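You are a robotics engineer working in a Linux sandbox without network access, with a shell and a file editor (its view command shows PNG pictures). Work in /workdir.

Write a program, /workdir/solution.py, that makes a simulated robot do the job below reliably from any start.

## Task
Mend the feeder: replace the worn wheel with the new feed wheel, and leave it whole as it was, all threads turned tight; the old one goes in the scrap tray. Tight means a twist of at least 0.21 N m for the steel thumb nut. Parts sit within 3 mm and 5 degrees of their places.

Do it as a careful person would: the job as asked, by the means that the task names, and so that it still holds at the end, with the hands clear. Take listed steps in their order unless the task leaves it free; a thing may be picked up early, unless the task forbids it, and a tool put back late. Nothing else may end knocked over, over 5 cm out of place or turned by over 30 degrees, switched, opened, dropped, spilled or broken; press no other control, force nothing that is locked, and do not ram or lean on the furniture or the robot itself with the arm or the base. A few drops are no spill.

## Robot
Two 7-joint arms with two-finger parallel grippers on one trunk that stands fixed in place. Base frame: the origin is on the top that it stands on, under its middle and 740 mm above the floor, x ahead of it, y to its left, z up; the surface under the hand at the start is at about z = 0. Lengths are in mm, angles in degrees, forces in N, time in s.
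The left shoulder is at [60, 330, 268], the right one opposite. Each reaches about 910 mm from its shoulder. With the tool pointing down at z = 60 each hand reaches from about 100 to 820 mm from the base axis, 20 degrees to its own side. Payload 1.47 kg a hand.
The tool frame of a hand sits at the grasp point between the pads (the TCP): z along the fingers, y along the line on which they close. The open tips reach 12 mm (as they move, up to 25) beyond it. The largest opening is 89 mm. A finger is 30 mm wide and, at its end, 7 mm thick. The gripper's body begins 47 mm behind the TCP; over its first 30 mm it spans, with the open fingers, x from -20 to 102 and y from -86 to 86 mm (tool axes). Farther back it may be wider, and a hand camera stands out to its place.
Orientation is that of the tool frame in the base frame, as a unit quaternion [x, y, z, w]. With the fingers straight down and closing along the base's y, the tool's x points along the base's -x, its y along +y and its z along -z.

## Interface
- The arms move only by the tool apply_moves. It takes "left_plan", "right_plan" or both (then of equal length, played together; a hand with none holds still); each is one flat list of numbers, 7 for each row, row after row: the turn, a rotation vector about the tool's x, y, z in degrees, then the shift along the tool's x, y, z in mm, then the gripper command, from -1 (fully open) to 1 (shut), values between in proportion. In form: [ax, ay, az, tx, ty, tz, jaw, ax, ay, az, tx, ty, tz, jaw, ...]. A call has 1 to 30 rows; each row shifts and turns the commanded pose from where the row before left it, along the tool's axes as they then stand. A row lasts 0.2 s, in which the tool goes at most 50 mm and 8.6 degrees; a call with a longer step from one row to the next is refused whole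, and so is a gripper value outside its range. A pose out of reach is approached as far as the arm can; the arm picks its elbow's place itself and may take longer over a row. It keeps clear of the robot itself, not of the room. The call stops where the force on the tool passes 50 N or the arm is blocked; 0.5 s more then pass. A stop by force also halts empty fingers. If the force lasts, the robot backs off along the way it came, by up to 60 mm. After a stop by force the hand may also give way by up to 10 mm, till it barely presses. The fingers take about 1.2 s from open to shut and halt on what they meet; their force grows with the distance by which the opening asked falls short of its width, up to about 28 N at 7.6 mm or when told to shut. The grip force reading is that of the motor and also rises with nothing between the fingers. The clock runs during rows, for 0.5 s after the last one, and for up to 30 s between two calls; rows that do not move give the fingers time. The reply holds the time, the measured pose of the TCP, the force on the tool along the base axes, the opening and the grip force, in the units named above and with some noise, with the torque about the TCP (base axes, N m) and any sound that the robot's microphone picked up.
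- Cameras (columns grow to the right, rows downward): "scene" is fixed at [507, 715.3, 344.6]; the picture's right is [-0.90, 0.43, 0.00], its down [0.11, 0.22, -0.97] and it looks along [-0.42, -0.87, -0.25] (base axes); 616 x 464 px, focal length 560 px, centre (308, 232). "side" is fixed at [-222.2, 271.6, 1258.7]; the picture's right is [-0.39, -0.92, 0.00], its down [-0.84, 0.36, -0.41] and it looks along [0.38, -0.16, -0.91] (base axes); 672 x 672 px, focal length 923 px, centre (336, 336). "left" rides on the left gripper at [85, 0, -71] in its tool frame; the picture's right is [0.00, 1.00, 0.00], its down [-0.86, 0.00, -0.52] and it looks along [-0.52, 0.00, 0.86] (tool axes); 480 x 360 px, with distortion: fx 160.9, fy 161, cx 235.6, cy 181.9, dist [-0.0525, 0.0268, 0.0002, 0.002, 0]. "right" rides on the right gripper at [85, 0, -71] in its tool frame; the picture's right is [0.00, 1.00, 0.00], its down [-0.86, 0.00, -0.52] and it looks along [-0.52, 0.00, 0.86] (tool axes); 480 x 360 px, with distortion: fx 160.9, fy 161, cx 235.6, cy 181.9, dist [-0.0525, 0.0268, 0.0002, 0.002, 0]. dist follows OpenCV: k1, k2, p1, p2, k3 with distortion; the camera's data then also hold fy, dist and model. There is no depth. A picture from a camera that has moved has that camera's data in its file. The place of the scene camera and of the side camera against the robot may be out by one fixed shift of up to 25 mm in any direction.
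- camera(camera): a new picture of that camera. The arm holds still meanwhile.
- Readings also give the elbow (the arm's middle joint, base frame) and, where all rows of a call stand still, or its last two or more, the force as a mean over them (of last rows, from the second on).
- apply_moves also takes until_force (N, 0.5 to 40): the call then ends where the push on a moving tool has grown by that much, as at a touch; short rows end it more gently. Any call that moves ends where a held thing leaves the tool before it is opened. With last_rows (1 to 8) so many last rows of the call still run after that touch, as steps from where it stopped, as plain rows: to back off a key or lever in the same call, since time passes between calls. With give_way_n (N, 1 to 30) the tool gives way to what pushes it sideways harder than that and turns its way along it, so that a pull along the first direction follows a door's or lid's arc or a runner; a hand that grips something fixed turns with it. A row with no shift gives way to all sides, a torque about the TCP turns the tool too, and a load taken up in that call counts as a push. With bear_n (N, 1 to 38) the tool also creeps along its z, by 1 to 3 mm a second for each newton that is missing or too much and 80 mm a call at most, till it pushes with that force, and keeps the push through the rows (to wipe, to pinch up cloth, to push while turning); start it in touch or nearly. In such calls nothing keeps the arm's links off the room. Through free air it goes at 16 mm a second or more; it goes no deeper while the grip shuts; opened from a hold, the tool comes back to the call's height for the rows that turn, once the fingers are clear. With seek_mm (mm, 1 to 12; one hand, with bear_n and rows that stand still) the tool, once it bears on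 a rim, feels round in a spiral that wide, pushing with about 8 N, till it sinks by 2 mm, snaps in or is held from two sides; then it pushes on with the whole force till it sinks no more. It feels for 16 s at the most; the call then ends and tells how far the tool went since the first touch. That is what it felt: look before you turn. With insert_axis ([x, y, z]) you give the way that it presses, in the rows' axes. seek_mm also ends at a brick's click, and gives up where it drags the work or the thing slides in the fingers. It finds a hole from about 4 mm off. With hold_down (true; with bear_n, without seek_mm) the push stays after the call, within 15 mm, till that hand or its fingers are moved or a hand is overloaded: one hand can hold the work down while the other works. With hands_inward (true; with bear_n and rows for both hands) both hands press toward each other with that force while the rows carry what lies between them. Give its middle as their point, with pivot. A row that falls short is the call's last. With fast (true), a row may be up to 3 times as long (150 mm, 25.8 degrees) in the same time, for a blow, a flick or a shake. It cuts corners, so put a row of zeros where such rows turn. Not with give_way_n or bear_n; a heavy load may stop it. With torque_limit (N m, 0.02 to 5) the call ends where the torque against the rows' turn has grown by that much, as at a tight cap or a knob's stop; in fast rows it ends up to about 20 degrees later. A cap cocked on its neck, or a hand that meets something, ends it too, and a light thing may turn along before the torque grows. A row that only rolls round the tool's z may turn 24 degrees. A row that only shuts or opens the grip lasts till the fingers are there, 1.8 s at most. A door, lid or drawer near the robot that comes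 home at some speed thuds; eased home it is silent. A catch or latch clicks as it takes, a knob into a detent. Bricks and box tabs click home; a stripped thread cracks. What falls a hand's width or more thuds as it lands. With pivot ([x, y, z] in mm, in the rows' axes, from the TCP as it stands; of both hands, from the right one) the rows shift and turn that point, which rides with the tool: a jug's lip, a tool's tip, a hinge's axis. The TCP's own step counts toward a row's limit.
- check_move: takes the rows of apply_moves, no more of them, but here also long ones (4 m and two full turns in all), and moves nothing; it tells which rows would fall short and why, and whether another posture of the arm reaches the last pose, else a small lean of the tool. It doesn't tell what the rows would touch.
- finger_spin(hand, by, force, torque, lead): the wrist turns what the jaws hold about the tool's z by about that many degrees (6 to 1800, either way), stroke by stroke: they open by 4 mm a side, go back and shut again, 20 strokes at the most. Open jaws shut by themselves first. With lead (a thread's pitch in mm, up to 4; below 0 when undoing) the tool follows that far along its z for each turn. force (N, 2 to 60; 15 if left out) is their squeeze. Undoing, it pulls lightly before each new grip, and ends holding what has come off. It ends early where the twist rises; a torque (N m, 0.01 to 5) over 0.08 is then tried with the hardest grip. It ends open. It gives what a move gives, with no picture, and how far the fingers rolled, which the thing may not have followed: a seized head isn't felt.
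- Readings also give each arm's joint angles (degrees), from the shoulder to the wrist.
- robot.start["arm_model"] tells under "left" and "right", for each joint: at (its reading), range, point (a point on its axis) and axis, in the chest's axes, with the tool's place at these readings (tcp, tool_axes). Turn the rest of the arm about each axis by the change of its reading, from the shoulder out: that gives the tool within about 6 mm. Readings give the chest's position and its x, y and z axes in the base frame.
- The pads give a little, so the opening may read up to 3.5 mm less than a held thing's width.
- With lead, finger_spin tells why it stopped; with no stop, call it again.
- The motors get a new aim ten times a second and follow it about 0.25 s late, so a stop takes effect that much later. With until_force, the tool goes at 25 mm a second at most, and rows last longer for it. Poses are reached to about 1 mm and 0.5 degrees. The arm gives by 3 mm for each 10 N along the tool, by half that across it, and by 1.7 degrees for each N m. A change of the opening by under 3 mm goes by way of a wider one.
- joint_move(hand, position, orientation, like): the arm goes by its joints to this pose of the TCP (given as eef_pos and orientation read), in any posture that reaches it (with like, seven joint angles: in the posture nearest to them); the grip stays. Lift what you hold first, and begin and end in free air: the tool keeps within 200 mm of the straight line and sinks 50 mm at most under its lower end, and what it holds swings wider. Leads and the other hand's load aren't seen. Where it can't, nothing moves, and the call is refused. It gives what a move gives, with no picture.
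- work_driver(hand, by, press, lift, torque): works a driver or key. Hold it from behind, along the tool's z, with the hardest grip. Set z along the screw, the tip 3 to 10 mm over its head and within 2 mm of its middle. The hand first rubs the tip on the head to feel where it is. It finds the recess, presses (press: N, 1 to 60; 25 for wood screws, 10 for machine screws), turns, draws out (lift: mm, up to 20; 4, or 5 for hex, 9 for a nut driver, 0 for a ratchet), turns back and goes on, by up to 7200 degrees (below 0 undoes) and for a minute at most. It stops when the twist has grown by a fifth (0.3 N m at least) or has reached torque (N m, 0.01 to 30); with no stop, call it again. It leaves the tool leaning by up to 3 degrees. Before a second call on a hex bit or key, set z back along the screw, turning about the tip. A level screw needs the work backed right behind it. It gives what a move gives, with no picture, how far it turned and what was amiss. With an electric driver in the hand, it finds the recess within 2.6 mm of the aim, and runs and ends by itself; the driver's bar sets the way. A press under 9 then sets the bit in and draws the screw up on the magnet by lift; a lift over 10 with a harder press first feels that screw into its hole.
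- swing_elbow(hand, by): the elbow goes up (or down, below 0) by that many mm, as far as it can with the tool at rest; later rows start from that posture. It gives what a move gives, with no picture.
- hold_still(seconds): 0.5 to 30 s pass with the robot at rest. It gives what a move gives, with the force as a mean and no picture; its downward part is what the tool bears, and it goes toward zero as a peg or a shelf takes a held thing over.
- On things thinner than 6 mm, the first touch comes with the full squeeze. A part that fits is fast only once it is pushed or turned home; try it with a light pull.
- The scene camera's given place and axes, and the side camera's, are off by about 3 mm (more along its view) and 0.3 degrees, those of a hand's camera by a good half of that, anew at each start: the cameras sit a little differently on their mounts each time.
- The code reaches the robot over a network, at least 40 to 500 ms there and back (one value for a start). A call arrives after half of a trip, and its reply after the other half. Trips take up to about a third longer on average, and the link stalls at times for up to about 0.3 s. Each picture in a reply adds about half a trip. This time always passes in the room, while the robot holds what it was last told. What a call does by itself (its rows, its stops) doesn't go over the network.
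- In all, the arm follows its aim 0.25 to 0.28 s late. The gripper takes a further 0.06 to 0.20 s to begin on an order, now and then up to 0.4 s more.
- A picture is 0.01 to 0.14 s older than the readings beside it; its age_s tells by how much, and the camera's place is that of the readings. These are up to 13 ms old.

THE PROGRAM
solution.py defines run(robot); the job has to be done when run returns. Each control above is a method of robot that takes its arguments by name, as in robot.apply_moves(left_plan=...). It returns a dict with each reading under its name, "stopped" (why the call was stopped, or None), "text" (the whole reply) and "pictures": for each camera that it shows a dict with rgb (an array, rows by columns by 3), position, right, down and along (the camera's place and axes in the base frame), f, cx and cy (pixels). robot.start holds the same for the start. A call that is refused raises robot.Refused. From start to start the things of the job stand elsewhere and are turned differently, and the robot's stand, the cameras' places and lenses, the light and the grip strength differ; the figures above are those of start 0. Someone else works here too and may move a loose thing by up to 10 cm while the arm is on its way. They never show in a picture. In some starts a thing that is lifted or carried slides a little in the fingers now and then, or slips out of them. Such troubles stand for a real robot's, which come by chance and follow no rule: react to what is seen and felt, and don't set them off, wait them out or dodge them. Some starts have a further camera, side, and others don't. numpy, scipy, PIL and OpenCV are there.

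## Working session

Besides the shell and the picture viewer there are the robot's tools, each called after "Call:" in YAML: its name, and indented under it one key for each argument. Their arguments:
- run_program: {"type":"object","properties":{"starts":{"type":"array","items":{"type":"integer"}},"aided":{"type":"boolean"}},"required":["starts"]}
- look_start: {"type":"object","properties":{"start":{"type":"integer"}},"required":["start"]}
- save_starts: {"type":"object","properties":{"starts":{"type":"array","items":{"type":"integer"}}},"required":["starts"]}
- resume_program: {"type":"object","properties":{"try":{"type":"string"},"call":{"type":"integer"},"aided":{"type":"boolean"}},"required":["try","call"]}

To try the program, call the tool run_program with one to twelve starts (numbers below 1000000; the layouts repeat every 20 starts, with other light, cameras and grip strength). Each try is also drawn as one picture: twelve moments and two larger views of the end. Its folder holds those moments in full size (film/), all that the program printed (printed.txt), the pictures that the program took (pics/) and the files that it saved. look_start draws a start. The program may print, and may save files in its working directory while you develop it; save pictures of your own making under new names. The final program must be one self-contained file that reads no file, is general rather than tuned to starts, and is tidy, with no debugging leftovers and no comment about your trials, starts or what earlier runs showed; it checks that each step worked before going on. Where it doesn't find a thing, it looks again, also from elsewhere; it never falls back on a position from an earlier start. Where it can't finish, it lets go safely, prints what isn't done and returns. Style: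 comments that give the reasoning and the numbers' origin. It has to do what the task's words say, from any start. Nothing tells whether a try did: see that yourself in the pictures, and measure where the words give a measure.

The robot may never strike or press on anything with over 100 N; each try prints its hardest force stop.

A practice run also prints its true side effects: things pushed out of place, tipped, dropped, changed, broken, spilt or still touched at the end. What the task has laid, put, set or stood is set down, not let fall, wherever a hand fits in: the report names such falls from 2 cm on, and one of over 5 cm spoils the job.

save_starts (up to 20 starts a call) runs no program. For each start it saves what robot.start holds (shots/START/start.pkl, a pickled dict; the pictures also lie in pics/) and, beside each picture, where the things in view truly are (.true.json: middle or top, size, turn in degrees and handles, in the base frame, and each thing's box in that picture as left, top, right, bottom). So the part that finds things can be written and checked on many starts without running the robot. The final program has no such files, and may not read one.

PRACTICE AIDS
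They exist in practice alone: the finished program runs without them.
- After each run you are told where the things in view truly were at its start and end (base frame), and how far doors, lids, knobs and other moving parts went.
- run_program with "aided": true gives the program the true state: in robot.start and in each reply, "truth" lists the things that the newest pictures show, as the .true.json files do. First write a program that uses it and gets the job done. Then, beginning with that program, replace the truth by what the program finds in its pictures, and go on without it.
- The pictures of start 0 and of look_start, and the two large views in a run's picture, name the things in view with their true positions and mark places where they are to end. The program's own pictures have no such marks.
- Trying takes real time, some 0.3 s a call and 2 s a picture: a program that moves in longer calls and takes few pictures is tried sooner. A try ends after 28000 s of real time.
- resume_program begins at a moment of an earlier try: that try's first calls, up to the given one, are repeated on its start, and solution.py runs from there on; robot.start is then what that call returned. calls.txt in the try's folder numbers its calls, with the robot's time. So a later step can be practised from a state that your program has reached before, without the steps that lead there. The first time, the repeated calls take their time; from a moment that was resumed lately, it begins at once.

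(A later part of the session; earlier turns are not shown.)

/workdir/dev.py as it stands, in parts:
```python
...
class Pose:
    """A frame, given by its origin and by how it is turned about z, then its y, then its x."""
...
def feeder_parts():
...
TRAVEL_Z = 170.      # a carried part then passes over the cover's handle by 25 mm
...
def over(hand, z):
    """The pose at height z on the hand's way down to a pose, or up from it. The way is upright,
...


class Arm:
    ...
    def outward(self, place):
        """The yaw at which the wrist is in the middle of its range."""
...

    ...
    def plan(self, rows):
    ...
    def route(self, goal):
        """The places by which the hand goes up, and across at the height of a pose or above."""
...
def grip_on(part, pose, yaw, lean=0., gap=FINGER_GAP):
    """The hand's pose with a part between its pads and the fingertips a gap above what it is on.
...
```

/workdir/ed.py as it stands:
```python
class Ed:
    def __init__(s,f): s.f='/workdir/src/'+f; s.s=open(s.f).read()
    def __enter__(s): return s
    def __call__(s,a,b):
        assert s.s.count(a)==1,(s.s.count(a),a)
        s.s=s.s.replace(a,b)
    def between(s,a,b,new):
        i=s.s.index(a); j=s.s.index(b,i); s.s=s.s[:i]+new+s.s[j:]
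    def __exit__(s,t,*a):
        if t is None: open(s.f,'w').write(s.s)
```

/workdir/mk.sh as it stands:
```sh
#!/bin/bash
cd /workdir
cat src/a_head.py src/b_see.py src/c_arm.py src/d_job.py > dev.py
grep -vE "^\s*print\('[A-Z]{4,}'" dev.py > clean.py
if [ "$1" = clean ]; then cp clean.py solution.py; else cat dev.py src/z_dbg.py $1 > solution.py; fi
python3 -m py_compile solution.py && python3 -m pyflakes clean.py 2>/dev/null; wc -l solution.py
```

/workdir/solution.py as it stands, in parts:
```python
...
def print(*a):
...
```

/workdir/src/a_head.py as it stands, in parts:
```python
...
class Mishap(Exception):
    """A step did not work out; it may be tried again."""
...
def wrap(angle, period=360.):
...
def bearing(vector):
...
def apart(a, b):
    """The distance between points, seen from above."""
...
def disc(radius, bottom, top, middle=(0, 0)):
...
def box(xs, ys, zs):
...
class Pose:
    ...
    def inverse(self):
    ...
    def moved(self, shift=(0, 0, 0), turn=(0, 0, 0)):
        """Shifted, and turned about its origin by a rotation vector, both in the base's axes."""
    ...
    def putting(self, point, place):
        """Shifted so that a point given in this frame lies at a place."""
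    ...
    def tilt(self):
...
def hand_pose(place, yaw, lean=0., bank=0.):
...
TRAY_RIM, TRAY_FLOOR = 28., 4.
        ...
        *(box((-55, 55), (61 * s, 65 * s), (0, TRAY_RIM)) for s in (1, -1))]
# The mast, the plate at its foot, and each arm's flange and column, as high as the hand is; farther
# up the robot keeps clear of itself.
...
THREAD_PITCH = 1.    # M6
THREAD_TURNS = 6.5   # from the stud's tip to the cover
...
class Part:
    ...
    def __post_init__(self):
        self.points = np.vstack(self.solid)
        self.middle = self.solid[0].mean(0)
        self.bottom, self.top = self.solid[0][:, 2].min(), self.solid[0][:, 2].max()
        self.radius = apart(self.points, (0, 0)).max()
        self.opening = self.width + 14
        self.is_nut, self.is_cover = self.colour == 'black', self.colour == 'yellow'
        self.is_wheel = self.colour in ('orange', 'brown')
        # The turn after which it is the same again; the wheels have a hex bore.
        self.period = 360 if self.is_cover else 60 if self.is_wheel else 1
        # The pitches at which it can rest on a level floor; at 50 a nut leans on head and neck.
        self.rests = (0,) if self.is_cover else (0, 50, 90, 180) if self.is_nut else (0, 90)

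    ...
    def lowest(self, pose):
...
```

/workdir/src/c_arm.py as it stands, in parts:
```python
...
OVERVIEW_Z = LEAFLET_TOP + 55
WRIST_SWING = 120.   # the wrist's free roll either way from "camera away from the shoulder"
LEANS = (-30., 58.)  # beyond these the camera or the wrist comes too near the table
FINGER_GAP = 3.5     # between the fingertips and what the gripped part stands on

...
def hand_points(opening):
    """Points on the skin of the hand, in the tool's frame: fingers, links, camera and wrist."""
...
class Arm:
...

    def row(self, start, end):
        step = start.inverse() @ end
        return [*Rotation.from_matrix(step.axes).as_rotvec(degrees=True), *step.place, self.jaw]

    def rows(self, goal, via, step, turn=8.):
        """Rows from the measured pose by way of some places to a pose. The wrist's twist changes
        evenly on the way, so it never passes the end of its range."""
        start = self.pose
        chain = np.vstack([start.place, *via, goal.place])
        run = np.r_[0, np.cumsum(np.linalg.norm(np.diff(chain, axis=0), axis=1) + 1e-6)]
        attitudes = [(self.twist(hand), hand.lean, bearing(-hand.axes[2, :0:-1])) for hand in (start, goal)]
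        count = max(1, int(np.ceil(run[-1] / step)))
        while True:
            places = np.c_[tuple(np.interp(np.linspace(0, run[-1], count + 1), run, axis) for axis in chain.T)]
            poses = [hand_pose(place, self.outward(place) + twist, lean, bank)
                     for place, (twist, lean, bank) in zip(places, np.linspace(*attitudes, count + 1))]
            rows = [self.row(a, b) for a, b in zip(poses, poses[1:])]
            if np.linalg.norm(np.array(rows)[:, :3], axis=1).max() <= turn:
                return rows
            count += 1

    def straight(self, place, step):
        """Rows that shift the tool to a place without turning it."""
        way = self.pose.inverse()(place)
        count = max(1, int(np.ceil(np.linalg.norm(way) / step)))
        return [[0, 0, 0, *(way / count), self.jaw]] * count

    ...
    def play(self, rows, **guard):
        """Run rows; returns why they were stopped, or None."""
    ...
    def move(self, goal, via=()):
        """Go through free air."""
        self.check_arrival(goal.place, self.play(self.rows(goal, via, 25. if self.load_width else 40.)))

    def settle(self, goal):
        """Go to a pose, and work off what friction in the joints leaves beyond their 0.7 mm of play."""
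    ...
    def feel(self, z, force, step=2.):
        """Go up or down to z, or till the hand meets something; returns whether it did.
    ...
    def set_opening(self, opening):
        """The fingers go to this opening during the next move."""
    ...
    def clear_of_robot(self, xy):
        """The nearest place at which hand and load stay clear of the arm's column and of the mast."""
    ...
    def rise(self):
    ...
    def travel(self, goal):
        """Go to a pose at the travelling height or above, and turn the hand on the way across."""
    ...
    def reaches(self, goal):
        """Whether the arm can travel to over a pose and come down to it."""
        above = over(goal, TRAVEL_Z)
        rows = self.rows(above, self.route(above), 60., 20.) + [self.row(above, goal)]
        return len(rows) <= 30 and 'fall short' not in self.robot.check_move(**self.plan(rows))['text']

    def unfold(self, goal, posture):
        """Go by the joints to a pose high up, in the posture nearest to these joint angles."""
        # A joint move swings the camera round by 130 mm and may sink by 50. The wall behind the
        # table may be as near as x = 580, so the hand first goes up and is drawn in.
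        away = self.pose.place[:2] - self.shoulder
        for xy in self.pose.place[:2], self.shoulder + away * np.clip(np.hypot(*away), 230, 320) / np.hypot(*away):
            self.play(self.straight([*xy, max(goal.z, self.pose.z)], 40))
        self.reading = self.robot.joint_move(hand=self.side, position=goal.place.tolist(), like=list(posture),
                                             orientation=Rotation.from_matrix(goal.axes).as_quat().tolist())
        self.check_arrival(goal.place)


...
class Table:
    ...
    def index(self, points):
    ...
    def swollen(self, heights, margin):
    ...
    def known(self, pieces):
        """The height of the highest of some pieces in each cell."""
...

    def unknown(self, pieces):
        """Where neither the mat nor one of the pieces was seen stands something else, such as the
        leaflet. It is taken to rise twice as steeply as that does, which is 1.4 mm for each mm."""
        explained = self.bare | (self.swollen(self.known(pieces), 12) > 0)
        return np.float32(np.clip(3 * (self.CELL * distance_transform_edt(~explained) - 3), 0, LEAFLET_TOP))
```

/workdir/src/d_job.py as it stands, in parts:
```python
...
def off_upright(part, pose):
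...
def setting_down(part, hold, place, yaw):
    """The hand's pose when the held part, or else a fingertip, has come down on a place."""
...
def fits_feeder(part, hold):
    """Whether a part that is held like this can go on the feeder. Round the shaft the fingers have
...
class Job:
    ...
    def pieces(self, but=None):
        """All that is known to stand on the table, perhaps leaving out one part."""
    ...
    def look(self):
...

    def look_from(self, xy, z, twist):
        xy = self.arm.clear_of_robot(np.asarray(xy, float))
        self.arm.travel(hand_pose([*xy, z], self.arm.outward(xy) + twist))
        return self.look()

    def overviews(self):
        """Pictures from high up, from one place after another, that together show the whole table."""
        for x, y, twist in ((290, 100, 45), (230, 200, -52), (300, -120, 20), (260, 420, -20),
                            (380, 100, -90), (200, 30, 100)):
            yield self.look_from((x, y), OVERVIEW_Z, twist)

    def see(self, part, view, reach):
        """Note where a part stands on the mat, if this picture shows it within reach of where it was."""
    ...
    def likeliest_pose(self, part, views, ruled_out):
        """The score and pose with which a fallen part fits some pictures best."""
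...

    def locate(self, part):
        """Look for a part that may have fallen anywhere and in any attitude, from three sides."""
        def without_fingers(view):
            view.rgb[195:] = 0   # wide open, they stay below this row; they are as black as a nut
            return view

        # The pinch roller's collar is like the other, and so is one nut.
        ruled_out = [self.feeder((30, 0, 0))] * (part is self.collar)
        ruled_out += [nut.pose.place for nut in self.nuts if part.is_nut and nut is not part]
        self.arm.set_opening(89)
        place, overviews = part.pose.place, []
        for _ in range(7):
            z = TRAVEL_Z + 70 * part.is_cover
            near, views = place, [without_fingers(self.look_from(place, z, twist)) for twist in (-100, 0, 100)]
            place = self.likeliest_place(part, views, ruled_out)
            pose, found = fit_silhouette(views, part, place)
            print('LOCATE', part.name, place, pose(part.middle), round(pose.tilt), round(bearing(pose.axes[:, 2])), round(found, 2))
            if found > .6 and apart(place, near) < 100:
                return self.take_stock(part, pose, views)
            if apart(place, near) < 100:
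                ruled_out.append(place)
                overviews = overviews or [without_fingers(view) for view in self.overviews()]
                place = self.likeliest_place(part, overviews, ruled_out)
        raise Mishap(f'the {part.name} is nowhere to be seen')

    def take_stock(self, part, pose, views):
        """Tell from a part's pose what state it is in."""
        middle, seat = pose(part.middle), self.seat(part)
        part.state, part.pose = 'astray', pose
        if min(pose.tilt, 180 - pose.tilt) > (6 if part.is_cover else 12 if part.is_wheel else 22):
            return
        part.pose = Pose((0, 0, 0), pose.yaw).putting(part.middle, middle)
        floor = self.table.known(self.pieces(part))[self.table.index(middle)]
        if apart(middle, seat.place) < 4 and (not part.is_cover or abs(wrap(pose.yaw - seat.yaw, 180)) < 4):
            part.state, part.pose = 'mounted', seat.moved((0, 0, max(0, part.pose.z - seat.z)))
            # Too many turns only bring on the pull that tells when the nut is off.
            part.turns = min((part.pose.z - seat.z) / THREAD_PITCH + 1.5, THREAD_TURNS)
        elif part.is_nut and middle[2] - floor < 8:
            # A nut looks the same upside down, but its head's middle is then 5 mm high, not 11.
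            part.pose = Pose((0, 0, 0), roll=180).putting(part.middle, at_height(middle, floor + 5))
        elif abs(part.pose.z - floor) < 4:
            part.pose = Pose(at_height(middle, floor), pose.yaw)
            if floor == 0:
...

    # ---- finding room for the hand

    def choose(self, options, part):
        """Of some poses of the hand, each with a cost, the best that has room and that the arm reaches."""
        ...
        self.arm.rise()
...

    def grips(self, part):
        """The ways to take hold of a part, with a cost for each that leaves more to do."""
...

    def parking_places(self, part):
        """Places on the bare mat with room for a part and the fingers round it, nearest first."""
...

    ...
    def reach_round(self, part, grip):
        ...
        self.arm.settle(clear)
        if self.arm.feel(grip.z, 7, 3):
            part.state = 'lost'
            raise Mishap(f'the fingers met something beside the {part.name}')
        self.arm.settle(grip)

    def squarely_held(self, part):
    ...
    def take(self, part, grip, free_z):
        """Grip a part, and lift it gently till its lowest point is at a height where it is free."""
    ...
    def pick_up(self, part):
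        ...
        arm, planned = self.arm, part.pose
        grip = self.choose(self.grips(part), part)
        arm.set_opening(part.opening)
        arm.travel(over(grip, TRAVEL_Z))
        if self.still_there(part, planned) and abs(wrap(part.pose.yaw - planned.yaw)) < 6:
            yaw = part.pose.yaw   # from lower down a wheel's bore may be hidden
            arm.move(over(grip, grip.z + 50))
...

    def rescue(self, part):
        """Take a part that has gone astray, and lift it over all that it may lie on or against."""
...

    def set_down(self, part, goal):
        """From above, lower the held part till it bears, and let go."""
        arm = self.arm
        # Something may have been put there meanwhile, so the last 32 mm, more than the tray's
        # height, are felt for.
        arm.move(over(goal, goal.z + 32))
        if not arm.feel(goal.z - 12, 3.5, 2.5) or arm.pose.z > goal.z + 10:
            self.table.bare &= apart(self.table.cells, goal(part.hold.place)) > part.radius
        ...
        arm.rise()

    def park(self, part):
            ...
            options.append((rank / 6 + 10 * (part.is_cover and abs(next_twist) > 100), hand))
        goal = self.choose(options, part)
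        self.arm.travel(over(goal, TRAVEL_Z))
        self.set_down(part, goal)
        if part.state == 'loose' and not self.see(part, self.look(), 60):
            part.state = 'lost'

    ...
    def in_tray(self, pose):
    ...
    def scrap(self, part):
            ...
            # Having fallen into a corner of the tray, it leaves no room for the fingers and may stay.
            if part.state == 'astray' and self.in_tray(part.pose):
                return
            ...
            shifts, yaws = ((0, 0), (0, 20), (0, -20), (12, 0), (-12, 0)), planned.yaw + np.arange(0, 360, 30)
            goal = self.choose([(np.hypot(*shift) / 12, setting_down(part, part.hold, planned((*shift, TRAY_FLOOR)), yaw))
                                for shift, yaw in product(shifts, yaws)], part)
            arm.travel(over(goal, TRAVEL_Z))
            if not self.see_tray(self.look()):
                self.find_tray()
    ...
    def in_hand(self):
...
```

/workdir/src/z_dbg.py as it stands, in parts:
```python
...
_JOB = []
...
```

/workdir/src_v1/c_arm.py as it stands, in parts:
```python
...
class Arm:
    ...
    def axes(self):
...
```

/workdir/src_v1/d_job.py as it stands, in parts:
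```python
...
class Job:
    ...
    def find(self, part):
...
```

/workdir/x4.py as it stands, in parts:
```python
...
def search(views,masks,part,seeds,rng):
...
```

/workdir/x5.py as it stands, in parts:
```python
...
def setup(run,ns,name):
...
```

View /workdir/v/a.png

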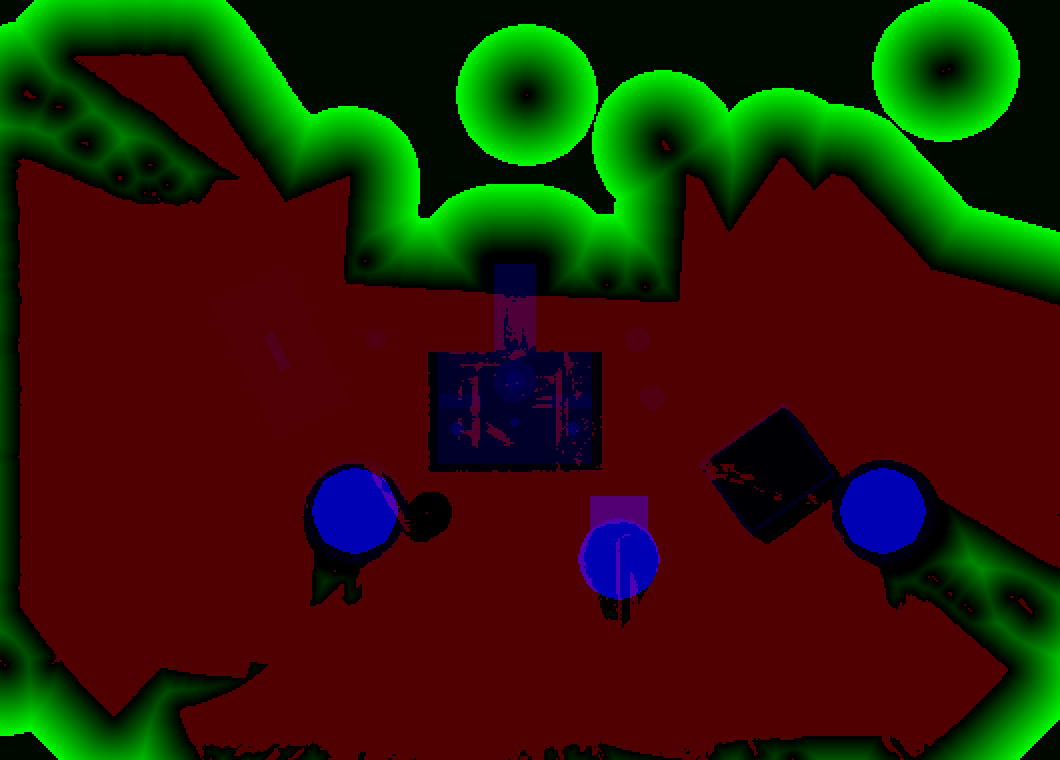

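```bash
cd /workdir; cat > src/z_probe.py <<'E'
def run(robot):
    arm=Arm(robot,'left'); wheel=feeder_parts()[-1]
    for xy in ((58,237),(77,218),(143,317)):
        print(xy)
        for lean in (-20,-30,-38,-45):
            row=''
            for tw in range(-60,61,15):
                g=grip_on(wheel,Pose((*xy,0)),arm.outward(np.array(xy))+tw,lean)
                above = over(g, TRAVEL_Z)
                rows = arm.rows(above, arm.route(above), 60., 20.) + [arm.row(above, g)]
                t=robot.check_move(**arm.plan(rows))['text']
                import re
                m=re.search(r'short by ([0-9.]+)',t)
                row+=' %5s'%(m.group(1) if 'fall short' in t else 'ok')
            print(lean,row)
E
cat dev.py src/z_probe.py > solution.py; grep -n "" runs/023_start53/calls.txt | sed -n 213,218p | cut -c1-150
```

```text
213:213 333.4 s apply_moves
214:214 334.8 s apply_moves
215:215 334.9 s camera
216:216 335.5 s check_move
217:217 337.1 s apply_moves
218:218 338.8 s apply_moves
```

Call:
resume_program:
  try: "023_start53"
  call: 215

```text
start 53: the program ran to its end; ended at 341 s after 108 calls; force stops 0; side effects: none; picture: runs/024_start53/film.png
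truly, at the start (base frame, mm): feeder cover middle [193.0, 130.0, 98.0], turned -90.0 degrees; feed wheel middle [58.0, 237.0, 9.0], turned -20.0 degrees; pinch roller middle [223.0, 130.0, 57.0], turned -90.0 degrees; steel thumb nut middle [162.0, 202.0, 97.0], turned -90.0 degrees; steel thumb nut middle [162.0, 58.0, 97.0], turned -90.0 degrees; worn wheel middle [170.0, 130.0, 57.0], turned -90.0 degrees; scrap tray top [110.0, -185.0, 4.0], turned -55.0 degrees; leaflet middle [425.0, 129.0, 133.0], turned -94.0 degrees
truly, at the end (base frame, mm): feeder cover middle [260.0, 424.0, 14.0], turned 26.0 degrees; feed wheel middle [58.0, 237.0, 9.0], turned -20.0 degrees; pinch roller middle [223.0, 130.0, 57.0], turned -90.0 degrees; brass collar middle [223.0, 130.0, 75.0], turned -90.0 degrees; steel thumb nut middle [274.0, -23.0, 8.0], turned 143.0 degrees; steel thumb nut middle [201.0, -41.0, 8.0], turned 28.0 degrees; worn wheel middle [113.0, -185.0, 13.0], turned -84.0 degrees; scrap tray top [110.0, -186.0, 4.0], turned -54.0 degrees; scrap tray middle [110.0, -186.0, 14.0], turned -54.0 degrees; leaflet middle [425.0, 129.0, 133.0], turned -94.0 degrees
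(58, 237)
-20   89.0  80.0  53.0  24.0    ok  24.0  48.0  77.0  83.0
-30   77.0  56.0  32.0  18.0    ok  15.0  30.0  57.0  79.0
-38   63.0  21.0   4.0  17.0    ok    ok  20.0  44.0  66.0
-45   12.0   5.0  19.0  31.0    ok    ok  15.0  33.0  56.0
(77, 218)
-20   20.0    ok    ok    ok    ok    ok    ok  38.0  29.0
-30     ok    ok    ok    ok    ok    ok    ok    ok  25.0
-38     ok   7.0  15.0    ok    ok    ok    ok    ok  15.0
-45   10.0  15.0  30.0    ok    ok    ok    ok    ok   8.0
(143, 317)
-20  134.0  97.0  83.0  77.0  62.0  78.0  83.0 113.0   3.0
-30   89.0  81.0  71.0  47.0  39.0  59.0  77.0  84.0 105.0
-38   84.0  70.0  54.0  37.0  30.0  44.0  60.0  76.0  86.0
-45   79.0  64.0  44.0  31.0  22.0  39.0  50.0  64.0  80.0
```

```bash
cd /workdir; cat > e21.py <<'E'
from ed import Ed
with Ed('a_head.py') as e:
    e.between('# The mast, the plate','TIGHT =','''# The mast, the plate at its foot, and each arm's flange and column, as high as the fingers are;
# farther up the robot keeps clear of itself.
ROBOT = [disc(50, 0, 115), box((0, 78), (-36, 36), (0, 115)),
         *(disc(r, 0, top, (60, y)) for y in (330, -330) for r, top in ((65, 16), (52, 115)))]
WALL_X = 580.            # the wall behind the table is at least this far off

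''')
    e("self.opening = self.width + 14\n        self.is_nut, self.is_cover = self.colour == 'black', self.colour == 'yellow'\n        self.is_wheel = self.colour in ('orange', 'brown')\n",
      "self.is_nut, self.is_cover = self.colour == 'black', self.colour == 'yellow'\n        self.is_wheel = self.colour in ('orange', 'brown')\n"
      "        # A fallen cover may be taken the wrong way round, which puts its handle 7 mm off.\n        self.opening = self.width + (28 if self.is_cover else 14)\n")
with Ed('c_arm.py') as e:
    e.between('    def rows(self, goal','    def straight','''    def way(self, goal, via, step, turn=8.):
        """Poses from the measured one by way of some places to a goal. The wrist's twist changes
        evenly on the way, so it never passes the end of its range."""
        start = self.pose
        chain = np.vstack([start.place, *via, goal.place])
        run = np.r_[0, np.cumsum(np.linalg.norm(np.diff(chain, axis=0), axis=1) + 1e-6)]
        attitudes = [(self.twist(hand), hand.lean, bearing(-hand.axes[2, :0:-1])) for hand in (start, goal)]
        count = max(1, int(np.ceil(run[-1] / step)))
        while True:
            places = np.c_[tuple(np.interp(np.linspace(0, run[-1], count + 1), run, axis) for axis in chain.T)]
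            poses = [hand_pose(place, self.outward(place) + twist, lean, bank)
                     for place, (twist, lean, bank) in zip(places, np.linspace(*attitudes, count + 1))]
            if np.linalg.norm(np.array(self.rows(poses))[:, :3], axis=1).max() <= turn:
                return poses
            count += 1

''')
    e('''    def row(self, start, end):
        step = start.inverse() @ end
        return [*Rotation.from_matrix(step.axes).as_rotvec(degrees=True), *step.place, self.jaw]
''','''    def rows(self, poses):
        steps = [start.inverse() @ end for start, end in zip(poses, poses[1:])]
        return [[*Rotation.from_matrix(step.axes).as_rotvec(degrees=True), *step.place, self.jaw] for step in steps]
''')
    e("self.play(self.rows(goal, via, 25. if self.load_width else 40.))","self.play(self.rows(self.way(goal, via, 25. if self.load_width else 40.)))")
    e("rows = self.rows(above, self.route(above), 60., 20.) + [self.row(above, goal)]","rows = self.rows(self.way(above, self.route(above), 60., 20.) + [goal])")
    e('''        # A joint move swings the camera round by 130 mm and may sink by 50. The wall behind the
        # table may be as near as x = 580, so the hand first goes up and is drawn in.
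''','''        # A joint move swings the camera round and may sink by 50 mm, so the hand first goes up
        # and is drawn in, away from the wall.
''')
    e('''FINGER_GAP = 3.5 ''','''CAMERA_SWING = 130.  # how far the camera stands out from the tool's axis
FINGER_GAP = 3.5 ''')
    e('''    def unknown(self''','''    def clear(self, points, heights):
        return np.all(points[:, 2] > heights[self.index(points)] + 1)

    def unknown(self''')
with Ed('d_job.py') as e:
    e.between('    def look_from','    def overviews','''    def lookout(self, xy, z, twist):
        """A pose to look from, moved as far as needed to keep off the robot and the wall."""
        xy = self.arm.clear_of_robot(np.array([min(xy[0], WALL_X - CAMERA_SWING - 10), xy[1]], float))
        return hand_pose([*xy, z], self.arm.outward(xy) + twist)

    def look_from(self, xy, z, twist):
        self.arm.travel(self.lookout(xy, z, twist))
        return self.look()

    def views_round(self, place, z):
        """Slanting pictures of a place from all sides; from high up where the leaflet may be near."""
        arm, table, points = self.arm, self.table, hand_points(89)
        arm.rise()
        for twist in -110, -40, 40, 110:
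            xy = hand_pose(place, arm.outward(place) + twist)((40, 0, 0))
            hand, heights = self.lookout(xy, z, twist), table.swollen(table.unknown(self.pieces()), 20)
            if not all(table.clear(pose(points), heights) for pose in arm.way(hand, arm.route(hand), 40.)):
                hand = self.lookout(xy, OVERVIEW_Z, twist)
            if arm.reaches(hand):
                arm.travel(hand)
                yield self.look()

''')
    e.between('    def locate','    def take_stock','''    def locate(self, part):
        """Look for a part that may have fallen anywhere and in any attitude: round where it was
        last, then from high up, and each time closely at what looks most like it."""
        self.arm.set_opening(89)
        place, overviews, finds = part.pose.place, [], []
        for _ in range(6):
            ruled_out = [pose(part.points) for _, pose, _ in finds]
            views = list(self.views_round(place, TRAVEL_Z + 70 * part.is_cover))
            if len(views) > 1:
                score, pose = self.likeliest_pose(part, views, ruled_out)
                print('LOCATE', part.name, pose(part.middle), round(pose.tilt), round(bearing(pose.axes[:, 2])), round(score, 2))
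                if score > .3 and apart(pose.place, place) > 70:
                    place = pose.place
                    continue
                finds.append((score, pose, views))
                # Other things score up to 0.45, and so may the part itself if it is half hidden.
                if score > .5:
                    break
            overviews = overviews or list(self.overviews())
            place = self.likeliest_pose(part, overviews, [pose(part.points) for _, pose, _ in finds])[1].place
        score, pose, views = max(finds, key=lambda find: find[0], default=(0, None, None))
        if score < .3:
            raise Mishap(f'the {part.name} is nowhere to be seen')
        self.take_stock(part, pose, views)

''')
    e.between('    def take_stock','    # ---- finding room','''    def take_stock(self, part, pose, views):
        """Tell from a part's pose what state it is in."""
        middle, seat = pose(part.middle), self.seat(part)
        part.state, part.pose = 'astray', pose
        if min(pose.tilt, 180 - pose.tilt) > (6 if part.is_cover else 15):
            return
        upright = Pose((0, 0, 0), pose.yaw).putting(part.middle, middle)
        if apart(middle, seat.place) < 4 and (not part.is_cover or abs(wrap(pose.yaw - seat.yaw, 180)) < 4):
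            part.state, part.pose = 'mounted', seat.moved((0, 0, max(0, upright.z - seat.z)))
            # Too many turns only bring on the pull that tells when the nut is off.
            part.turns = min((upright.z - seat.z) / THREAD_PITCH + 1.5, THREAD_TURNS)
        elif abs(upright.z) < 1:
            any(self.see(part, view, 60) for view in views)

''')
    e.between('    def choose','    def parking_places','''    def choose(self, options, part, opening):
        """Of some poses of the hand, each with a cost, the best that has room and that the arm
        reaches, or None."""
        table, hand, ranked = self.table, hand_points(opening), []
        self.arm.rise()
        heights = np.maximum(table.known(self.pieces(part)), table.unknown(self.pieces()))
        margins = {0: 20, 2.5: 5, 5: 3, 12: 1.5, 22: 0}   # each with what it costs to have no more
        maps = [table.swollen(heights, margin) for margin in margins]
        for cost, pose in options:
            twist = abs(self.arm.twist(pose))
            if twist < WRIST_SWING + 10:
                points = np.vstack([over(pose, pose.z + up)(hand) for up in (0, 20, 50)[:3 if pose.lean < -5 else 1]])
                prices = [price for top, price in zip(maps, margins.values()) if table.clear(points, top)]
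                ranked += [(cost + twist / 60 + min(prices), pose)] if prices else []
        return next((pose for _, pose in sorted(ranked, key=lambda option: option[0])[:150]
                     if self.arm.reaches(pose)), None)

    def yaws_round(self, pose, first):
        """Yaws all round for a grip. Close by its column the arm reaches only straight outward."""
        return *(first + np.arange(0, 360, 15)), self.arm.outward(pose.place)

    def neat_grips(self, part):
        """The ways to take a loose part, with a cost for each that leaves more to do."""
        yaws = (-90, 90) if part.is_cover else self.yaws_round(part.pose, part.pose.yaw)
        for yaw, lean in product(yaws, (0, -15, -30, 30)):
            hand = grip_on(part, part.pose, yaw, lean)
            yield abs(lean) / 5 + 8 * (not fits_feeder(part, hand.inverse() @ part.pose)), hand

    def any_grips(self, part):
        """The ways to take a part that lies anyhow, down to those with a mere corner of the pads."""
        pose = part.pose
        # The pads meet a tilted part squarely only when they close at right angles to its tilt.
        yaws = (-90, 90) if part.is_cover else self.yaws_round(pose, bearing(pose.axes[:, 2]))
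        height = part.solid[1][:, 2].max() if part.is_cover else np.ptp(pose(part.points)[:, 2])
        for yaw, lean, gap, aside in product(yaws, (0, -15, -30, 15, 30, 45, LEANS[1]),
                                             np.linspace(2.5, height / 2 + .5, 3), (0, -9, 9)):
            if aside and abs(lean) > 15:
                continue
            hand = grip_on(part, pose, yaw, lean, gap) @ Pose((aside, 0, 0))
            hold = hand.inverse() @ pose
            after = setting_down(part, hold, np.zeros(3), 0) @ hold
            askance = 20 * abs(hold.axes[1, 2])
            righting = off_upright(part, after) / 6 + part.lowest(after) / 4
            # A little chance keeps a grip that has failed from being tried again and again.
            yield abs(lean) / 30 + 8 * gap / height + abs(aside) / 3 + askance + righting + np.random.rand(), hand

''')
    e('''        if self.arm.feel(grip.z, 7, 3):
            part.state = 'lost'
            raise Mishap(f'the fingers met something beside the {part.name}')
        self.arm.settle(grip)
''','''        if not self.arm.feel(grip.z, 7, 3):
            self.arm.settle(grip)
        elif part.state == 'mounted' or self.arm.pose.z > grip.z + 8:
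            part.state = 'lost'
            raise Mishap(f'the fingers met something beside the {part.name}')
        else:
            part.state = 'astray'   # it does not lie as it seemed to, but it is between the pads
            self.arm.move(over(self.arm.pose, self.arm.pose.z + 2))
''')
    e('''        grip = self.choose(self.grips(part), part)
        arm.set_opening(part.opening)
''','''        grip = self.choose(self.neat_grips(part), part, part.opening)
        if grip is None:
            return self.rescue(part)
        arm.set_opening(part.opening)
''')
    e('''        grip = self.choose(self.grips(part), part)
        self.arm.set_opening(part.opening)
        self.arm.travel(over(grip, TRAVEL_Z))
        self.take(part, grip, 120)
''','''        part.state, options = 'astray', list(self.any_grips(part))
        for opening in part.opening, part.width + 5:
            grip = self.choose(options, part, opening)
            if grip is not None:
                self.arm.set_opening(opening)
                self.arm.travel(over(grip, TRAVEL_Z))
                return self.take(part, grip, 120)
        part.state = 'lost'
        raise Mishap(f'the fingers have no room at the {part.name}')
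''')
    e('''    def set_down(self, part, goal):
        """From above, lower the held part till it bears, and let go."""
        arm = self.arm
''','''    def put_where(self, options, part):
        goal = self.choose(options, part, part.opening)
        if goal is None:
            raise Mishap(f'the hand has no room to set the {part.name} down')
        self.arm.travel(over(goal, TRAVEL_Z))
        return goal

    def set_down(self, part, goal):
        """From above, lower the held part till it bears, and let go."""
        arm, doubt = self.arm, 10 if part.state == 'held' else 22
''')
    e("or arm.pose.z > goal.z + 10:","or arm.pose.z > goal.z + doubt:")
    e("if not arm.feel(goal.z - 12, 3.5, 2.5)","if not arm.feel(goal.z - doubt, 3.5, 2.5)")
    e('''        goal = self.choose(options, part)
        self.arm.travel(over(goal, TRAVEL_Z))
        self.set_down(part, goal)
''','''        self.set_down(part, self.put_where(options, part))
''')
    e('''            goal = self.choose([(np.hypot(*shift) / 12, setting_down(part, part.hold, planned((*shift, TRAY_FLOOR)), yaw))
                                for shift, yaw in product(shifts, yaws)], part)
            arm.travel(over(goal, TRAVEL_Z))
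''','''            options = [(np.hypot(*shift) / 12, setting_down(part, part.hold, planned((*shift, TRAY_FLOOR)), yaw))
                       for shift, yaw in product(shifts, yaws)]
            goal = self.put_where(options, part)
''')
    e("if part.state == 'astray' and self.in_tray(part.pose):","if not self.in_hand() and self.in_tray(part.pose):")
    e("def put_where(self, options, part):\n","def carry_over(self, options, part):\n        \"\"\"Bring the held part over the best of some places; returns the hand's pose down there.\"\"\"\n")
    e.s=e.s.replace('put_where','carry_over')
E
python3 e21.py
cat > src/z_drop.py <<'E'


# ---- slips on purpose
import random as _r
_rng = _r.Random()
_CHANCE = .5
_S = dict(z=None, wait=None, left={})
_carry, _play = Job.carry, Arm.play
def _carry2(job, part):
    _carry(job, part)
    key = part.name, job.worn.placed and job.worn.pose.z > 20
    _S['z'] = None
    if part.state == 'held' and key not in _S['left']:
        _S['left'][key] = 1
        if _rng.random() < _CHANCE: _S.update(z=job.arm.pose.z + _rng.uniform(25, 40), wait=_rng.choice([0, 1, 2, 3, 4, 6, 8, 11, 14]), part=part)
Job.carry = _carry2
def _play2(arm, rows, **guard):
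    if _S['z'] is not None and arm.load_width:
        pose = arm.pose
        for k, row in enumerate(rows[:26]):
            pose = pose @ Pose(row[3:6], axes=Rotation.from_rotvec(row[:3], degrees=True).as_matrix())
            if pose.z > _S['z']: _S['z'] = -100
            if _S['z'] == -100:
                _S['wait'] -= 1
                if _S['wait'] < 0:
                    _S['z'] = None
                    rows = [list(r) for r in rows[:k + 6]]
                    rows += [[0] * 6 + [1.] for _ in range(k + 9 - len(rows))]
                    for r in rows[k:k + 3]: r[6] = 1 - 2 * (arm.load_width + 8) / 89
                    print('DROP', _S['part'].name, _JOB[0].feeder.inverse()(pose.place))
                    _play(arm, rows)
                    raise Mishap('the part slipped in the fingers')
    return _play(arm, rows, **guard)
Arm.play = _play2
E
./mk.sh src/z_drop.py; python3 - <<'E'
import sys; sys.argv=['x']
from x5 import *
class R:
    def check_move(s,**k): return {'text':''}
import time
for run,name,ns,t,key in C:
    if (run[-2:],ns[0]) not in [('46',9),('61',217),('61',226),('64',132),('68',147),('62',6),('64',87),('68',18),('68',129),('61',257),('61',6),('68',106)]: continue
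    job,vs,part,d=setup(run,ns,name)
    s,pose=job.likeliest_pose(part,vs,[]); job.take_stock(part,pose,vs)
    job.arm=Arm.__new__(Arm); job.arm.shoulder=np.array([60.,330.]); job.arm.rise=lambda:0; job.arm.reaches=lambda p:True
    t0=time.time(); o=list(job.any_grips(part)); t1=time.time()
    out=[]
    for op in part.opening,part.width+5:
        g=job.choose(o,part,op); out.append(g and (round(g.yaw),round(g.lean),round(next(c for c,p in o if p is g),1)))
    print(run[-2:],name,ns[0],part.state,job.feeder.inverse()(pose(part.middle)).round(),round(pose.tilt),round(bearing(pose.axes[:,2])),out,'%.1f %.1f'%(t1-t0,time.time()-t1))
E
```

```text
1546 solution.py
46 collar 9 astray [ 12. -33.  53.] 90 90 [(75, -15, np.float64(20.9)), (75, -15, np.float64(18.0))] 0.3 0.9
61 first thumb nut 6 astray [13. 42. 99.] 0 0 [(45, 0, np.float64(1.6)), (75, 0, np.float64(1.5))] 0.2 0.7
61 collar 217 astray [ 33. -41.  53.] 90 76 [(61, 58, np.float64(15.7)), (-59, 15, np.float64(34.0))] 0.2 0.9
61 worn wheel 226 astray [-42. -19.  68.] 90 75 [(-105, 45, np.float64(9.3)), (-105, -30, np.float64(5.5))] 0.3 0.8
61 feed wheel 257 astray [   2. -122.   17.] 0 0 [(-90, -15, np.float64(1.7)), (-90, -15, np.float64(1.7))] 0.3 0.9
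62 first thumb nut 6 astray [ 98. -18.  40.] 68 -88 [None, None] 0.3 0.9
64 second thumb nut 87 astray [ -2. 155.   5.] 180 64 [(-26, 45, np.float64(22.6)), (79, 0, np.float64(22.8))] 0.2 0.7
64 worn wheel 132 astray [-102.   11.   21.] 32 178 [(-2, 58, np.float64(6.5)), (-2, 58, np.float64(6.5))] 0.3 0.8
68 first thumb nut 18 astray [  5. 170.  13.] 90 117 [(-63, 58, np.float64(4.2)), (-63, 58, np.float64(4.2))] 0.2 0.7
68 cover 106 astray [-6. 18. 85.] 18 90 [(22, -23, np.float64(1.5)), (22, -23, np.float64(1.5))] 0.0 0.2
68 collar 129 loose [-144.   14.    8.] 0 0 [(-90, 0, np.float64(1.2)), (-90, 0, np.float64(1.2))] 0.1 0.5
68 worn wheel 147 astray [-20. -27.  68.] 90 -32 [(-32, -15, np.float64(10.5)), (-47, 58, np.float64(14.8))] 0.2 0.5
```

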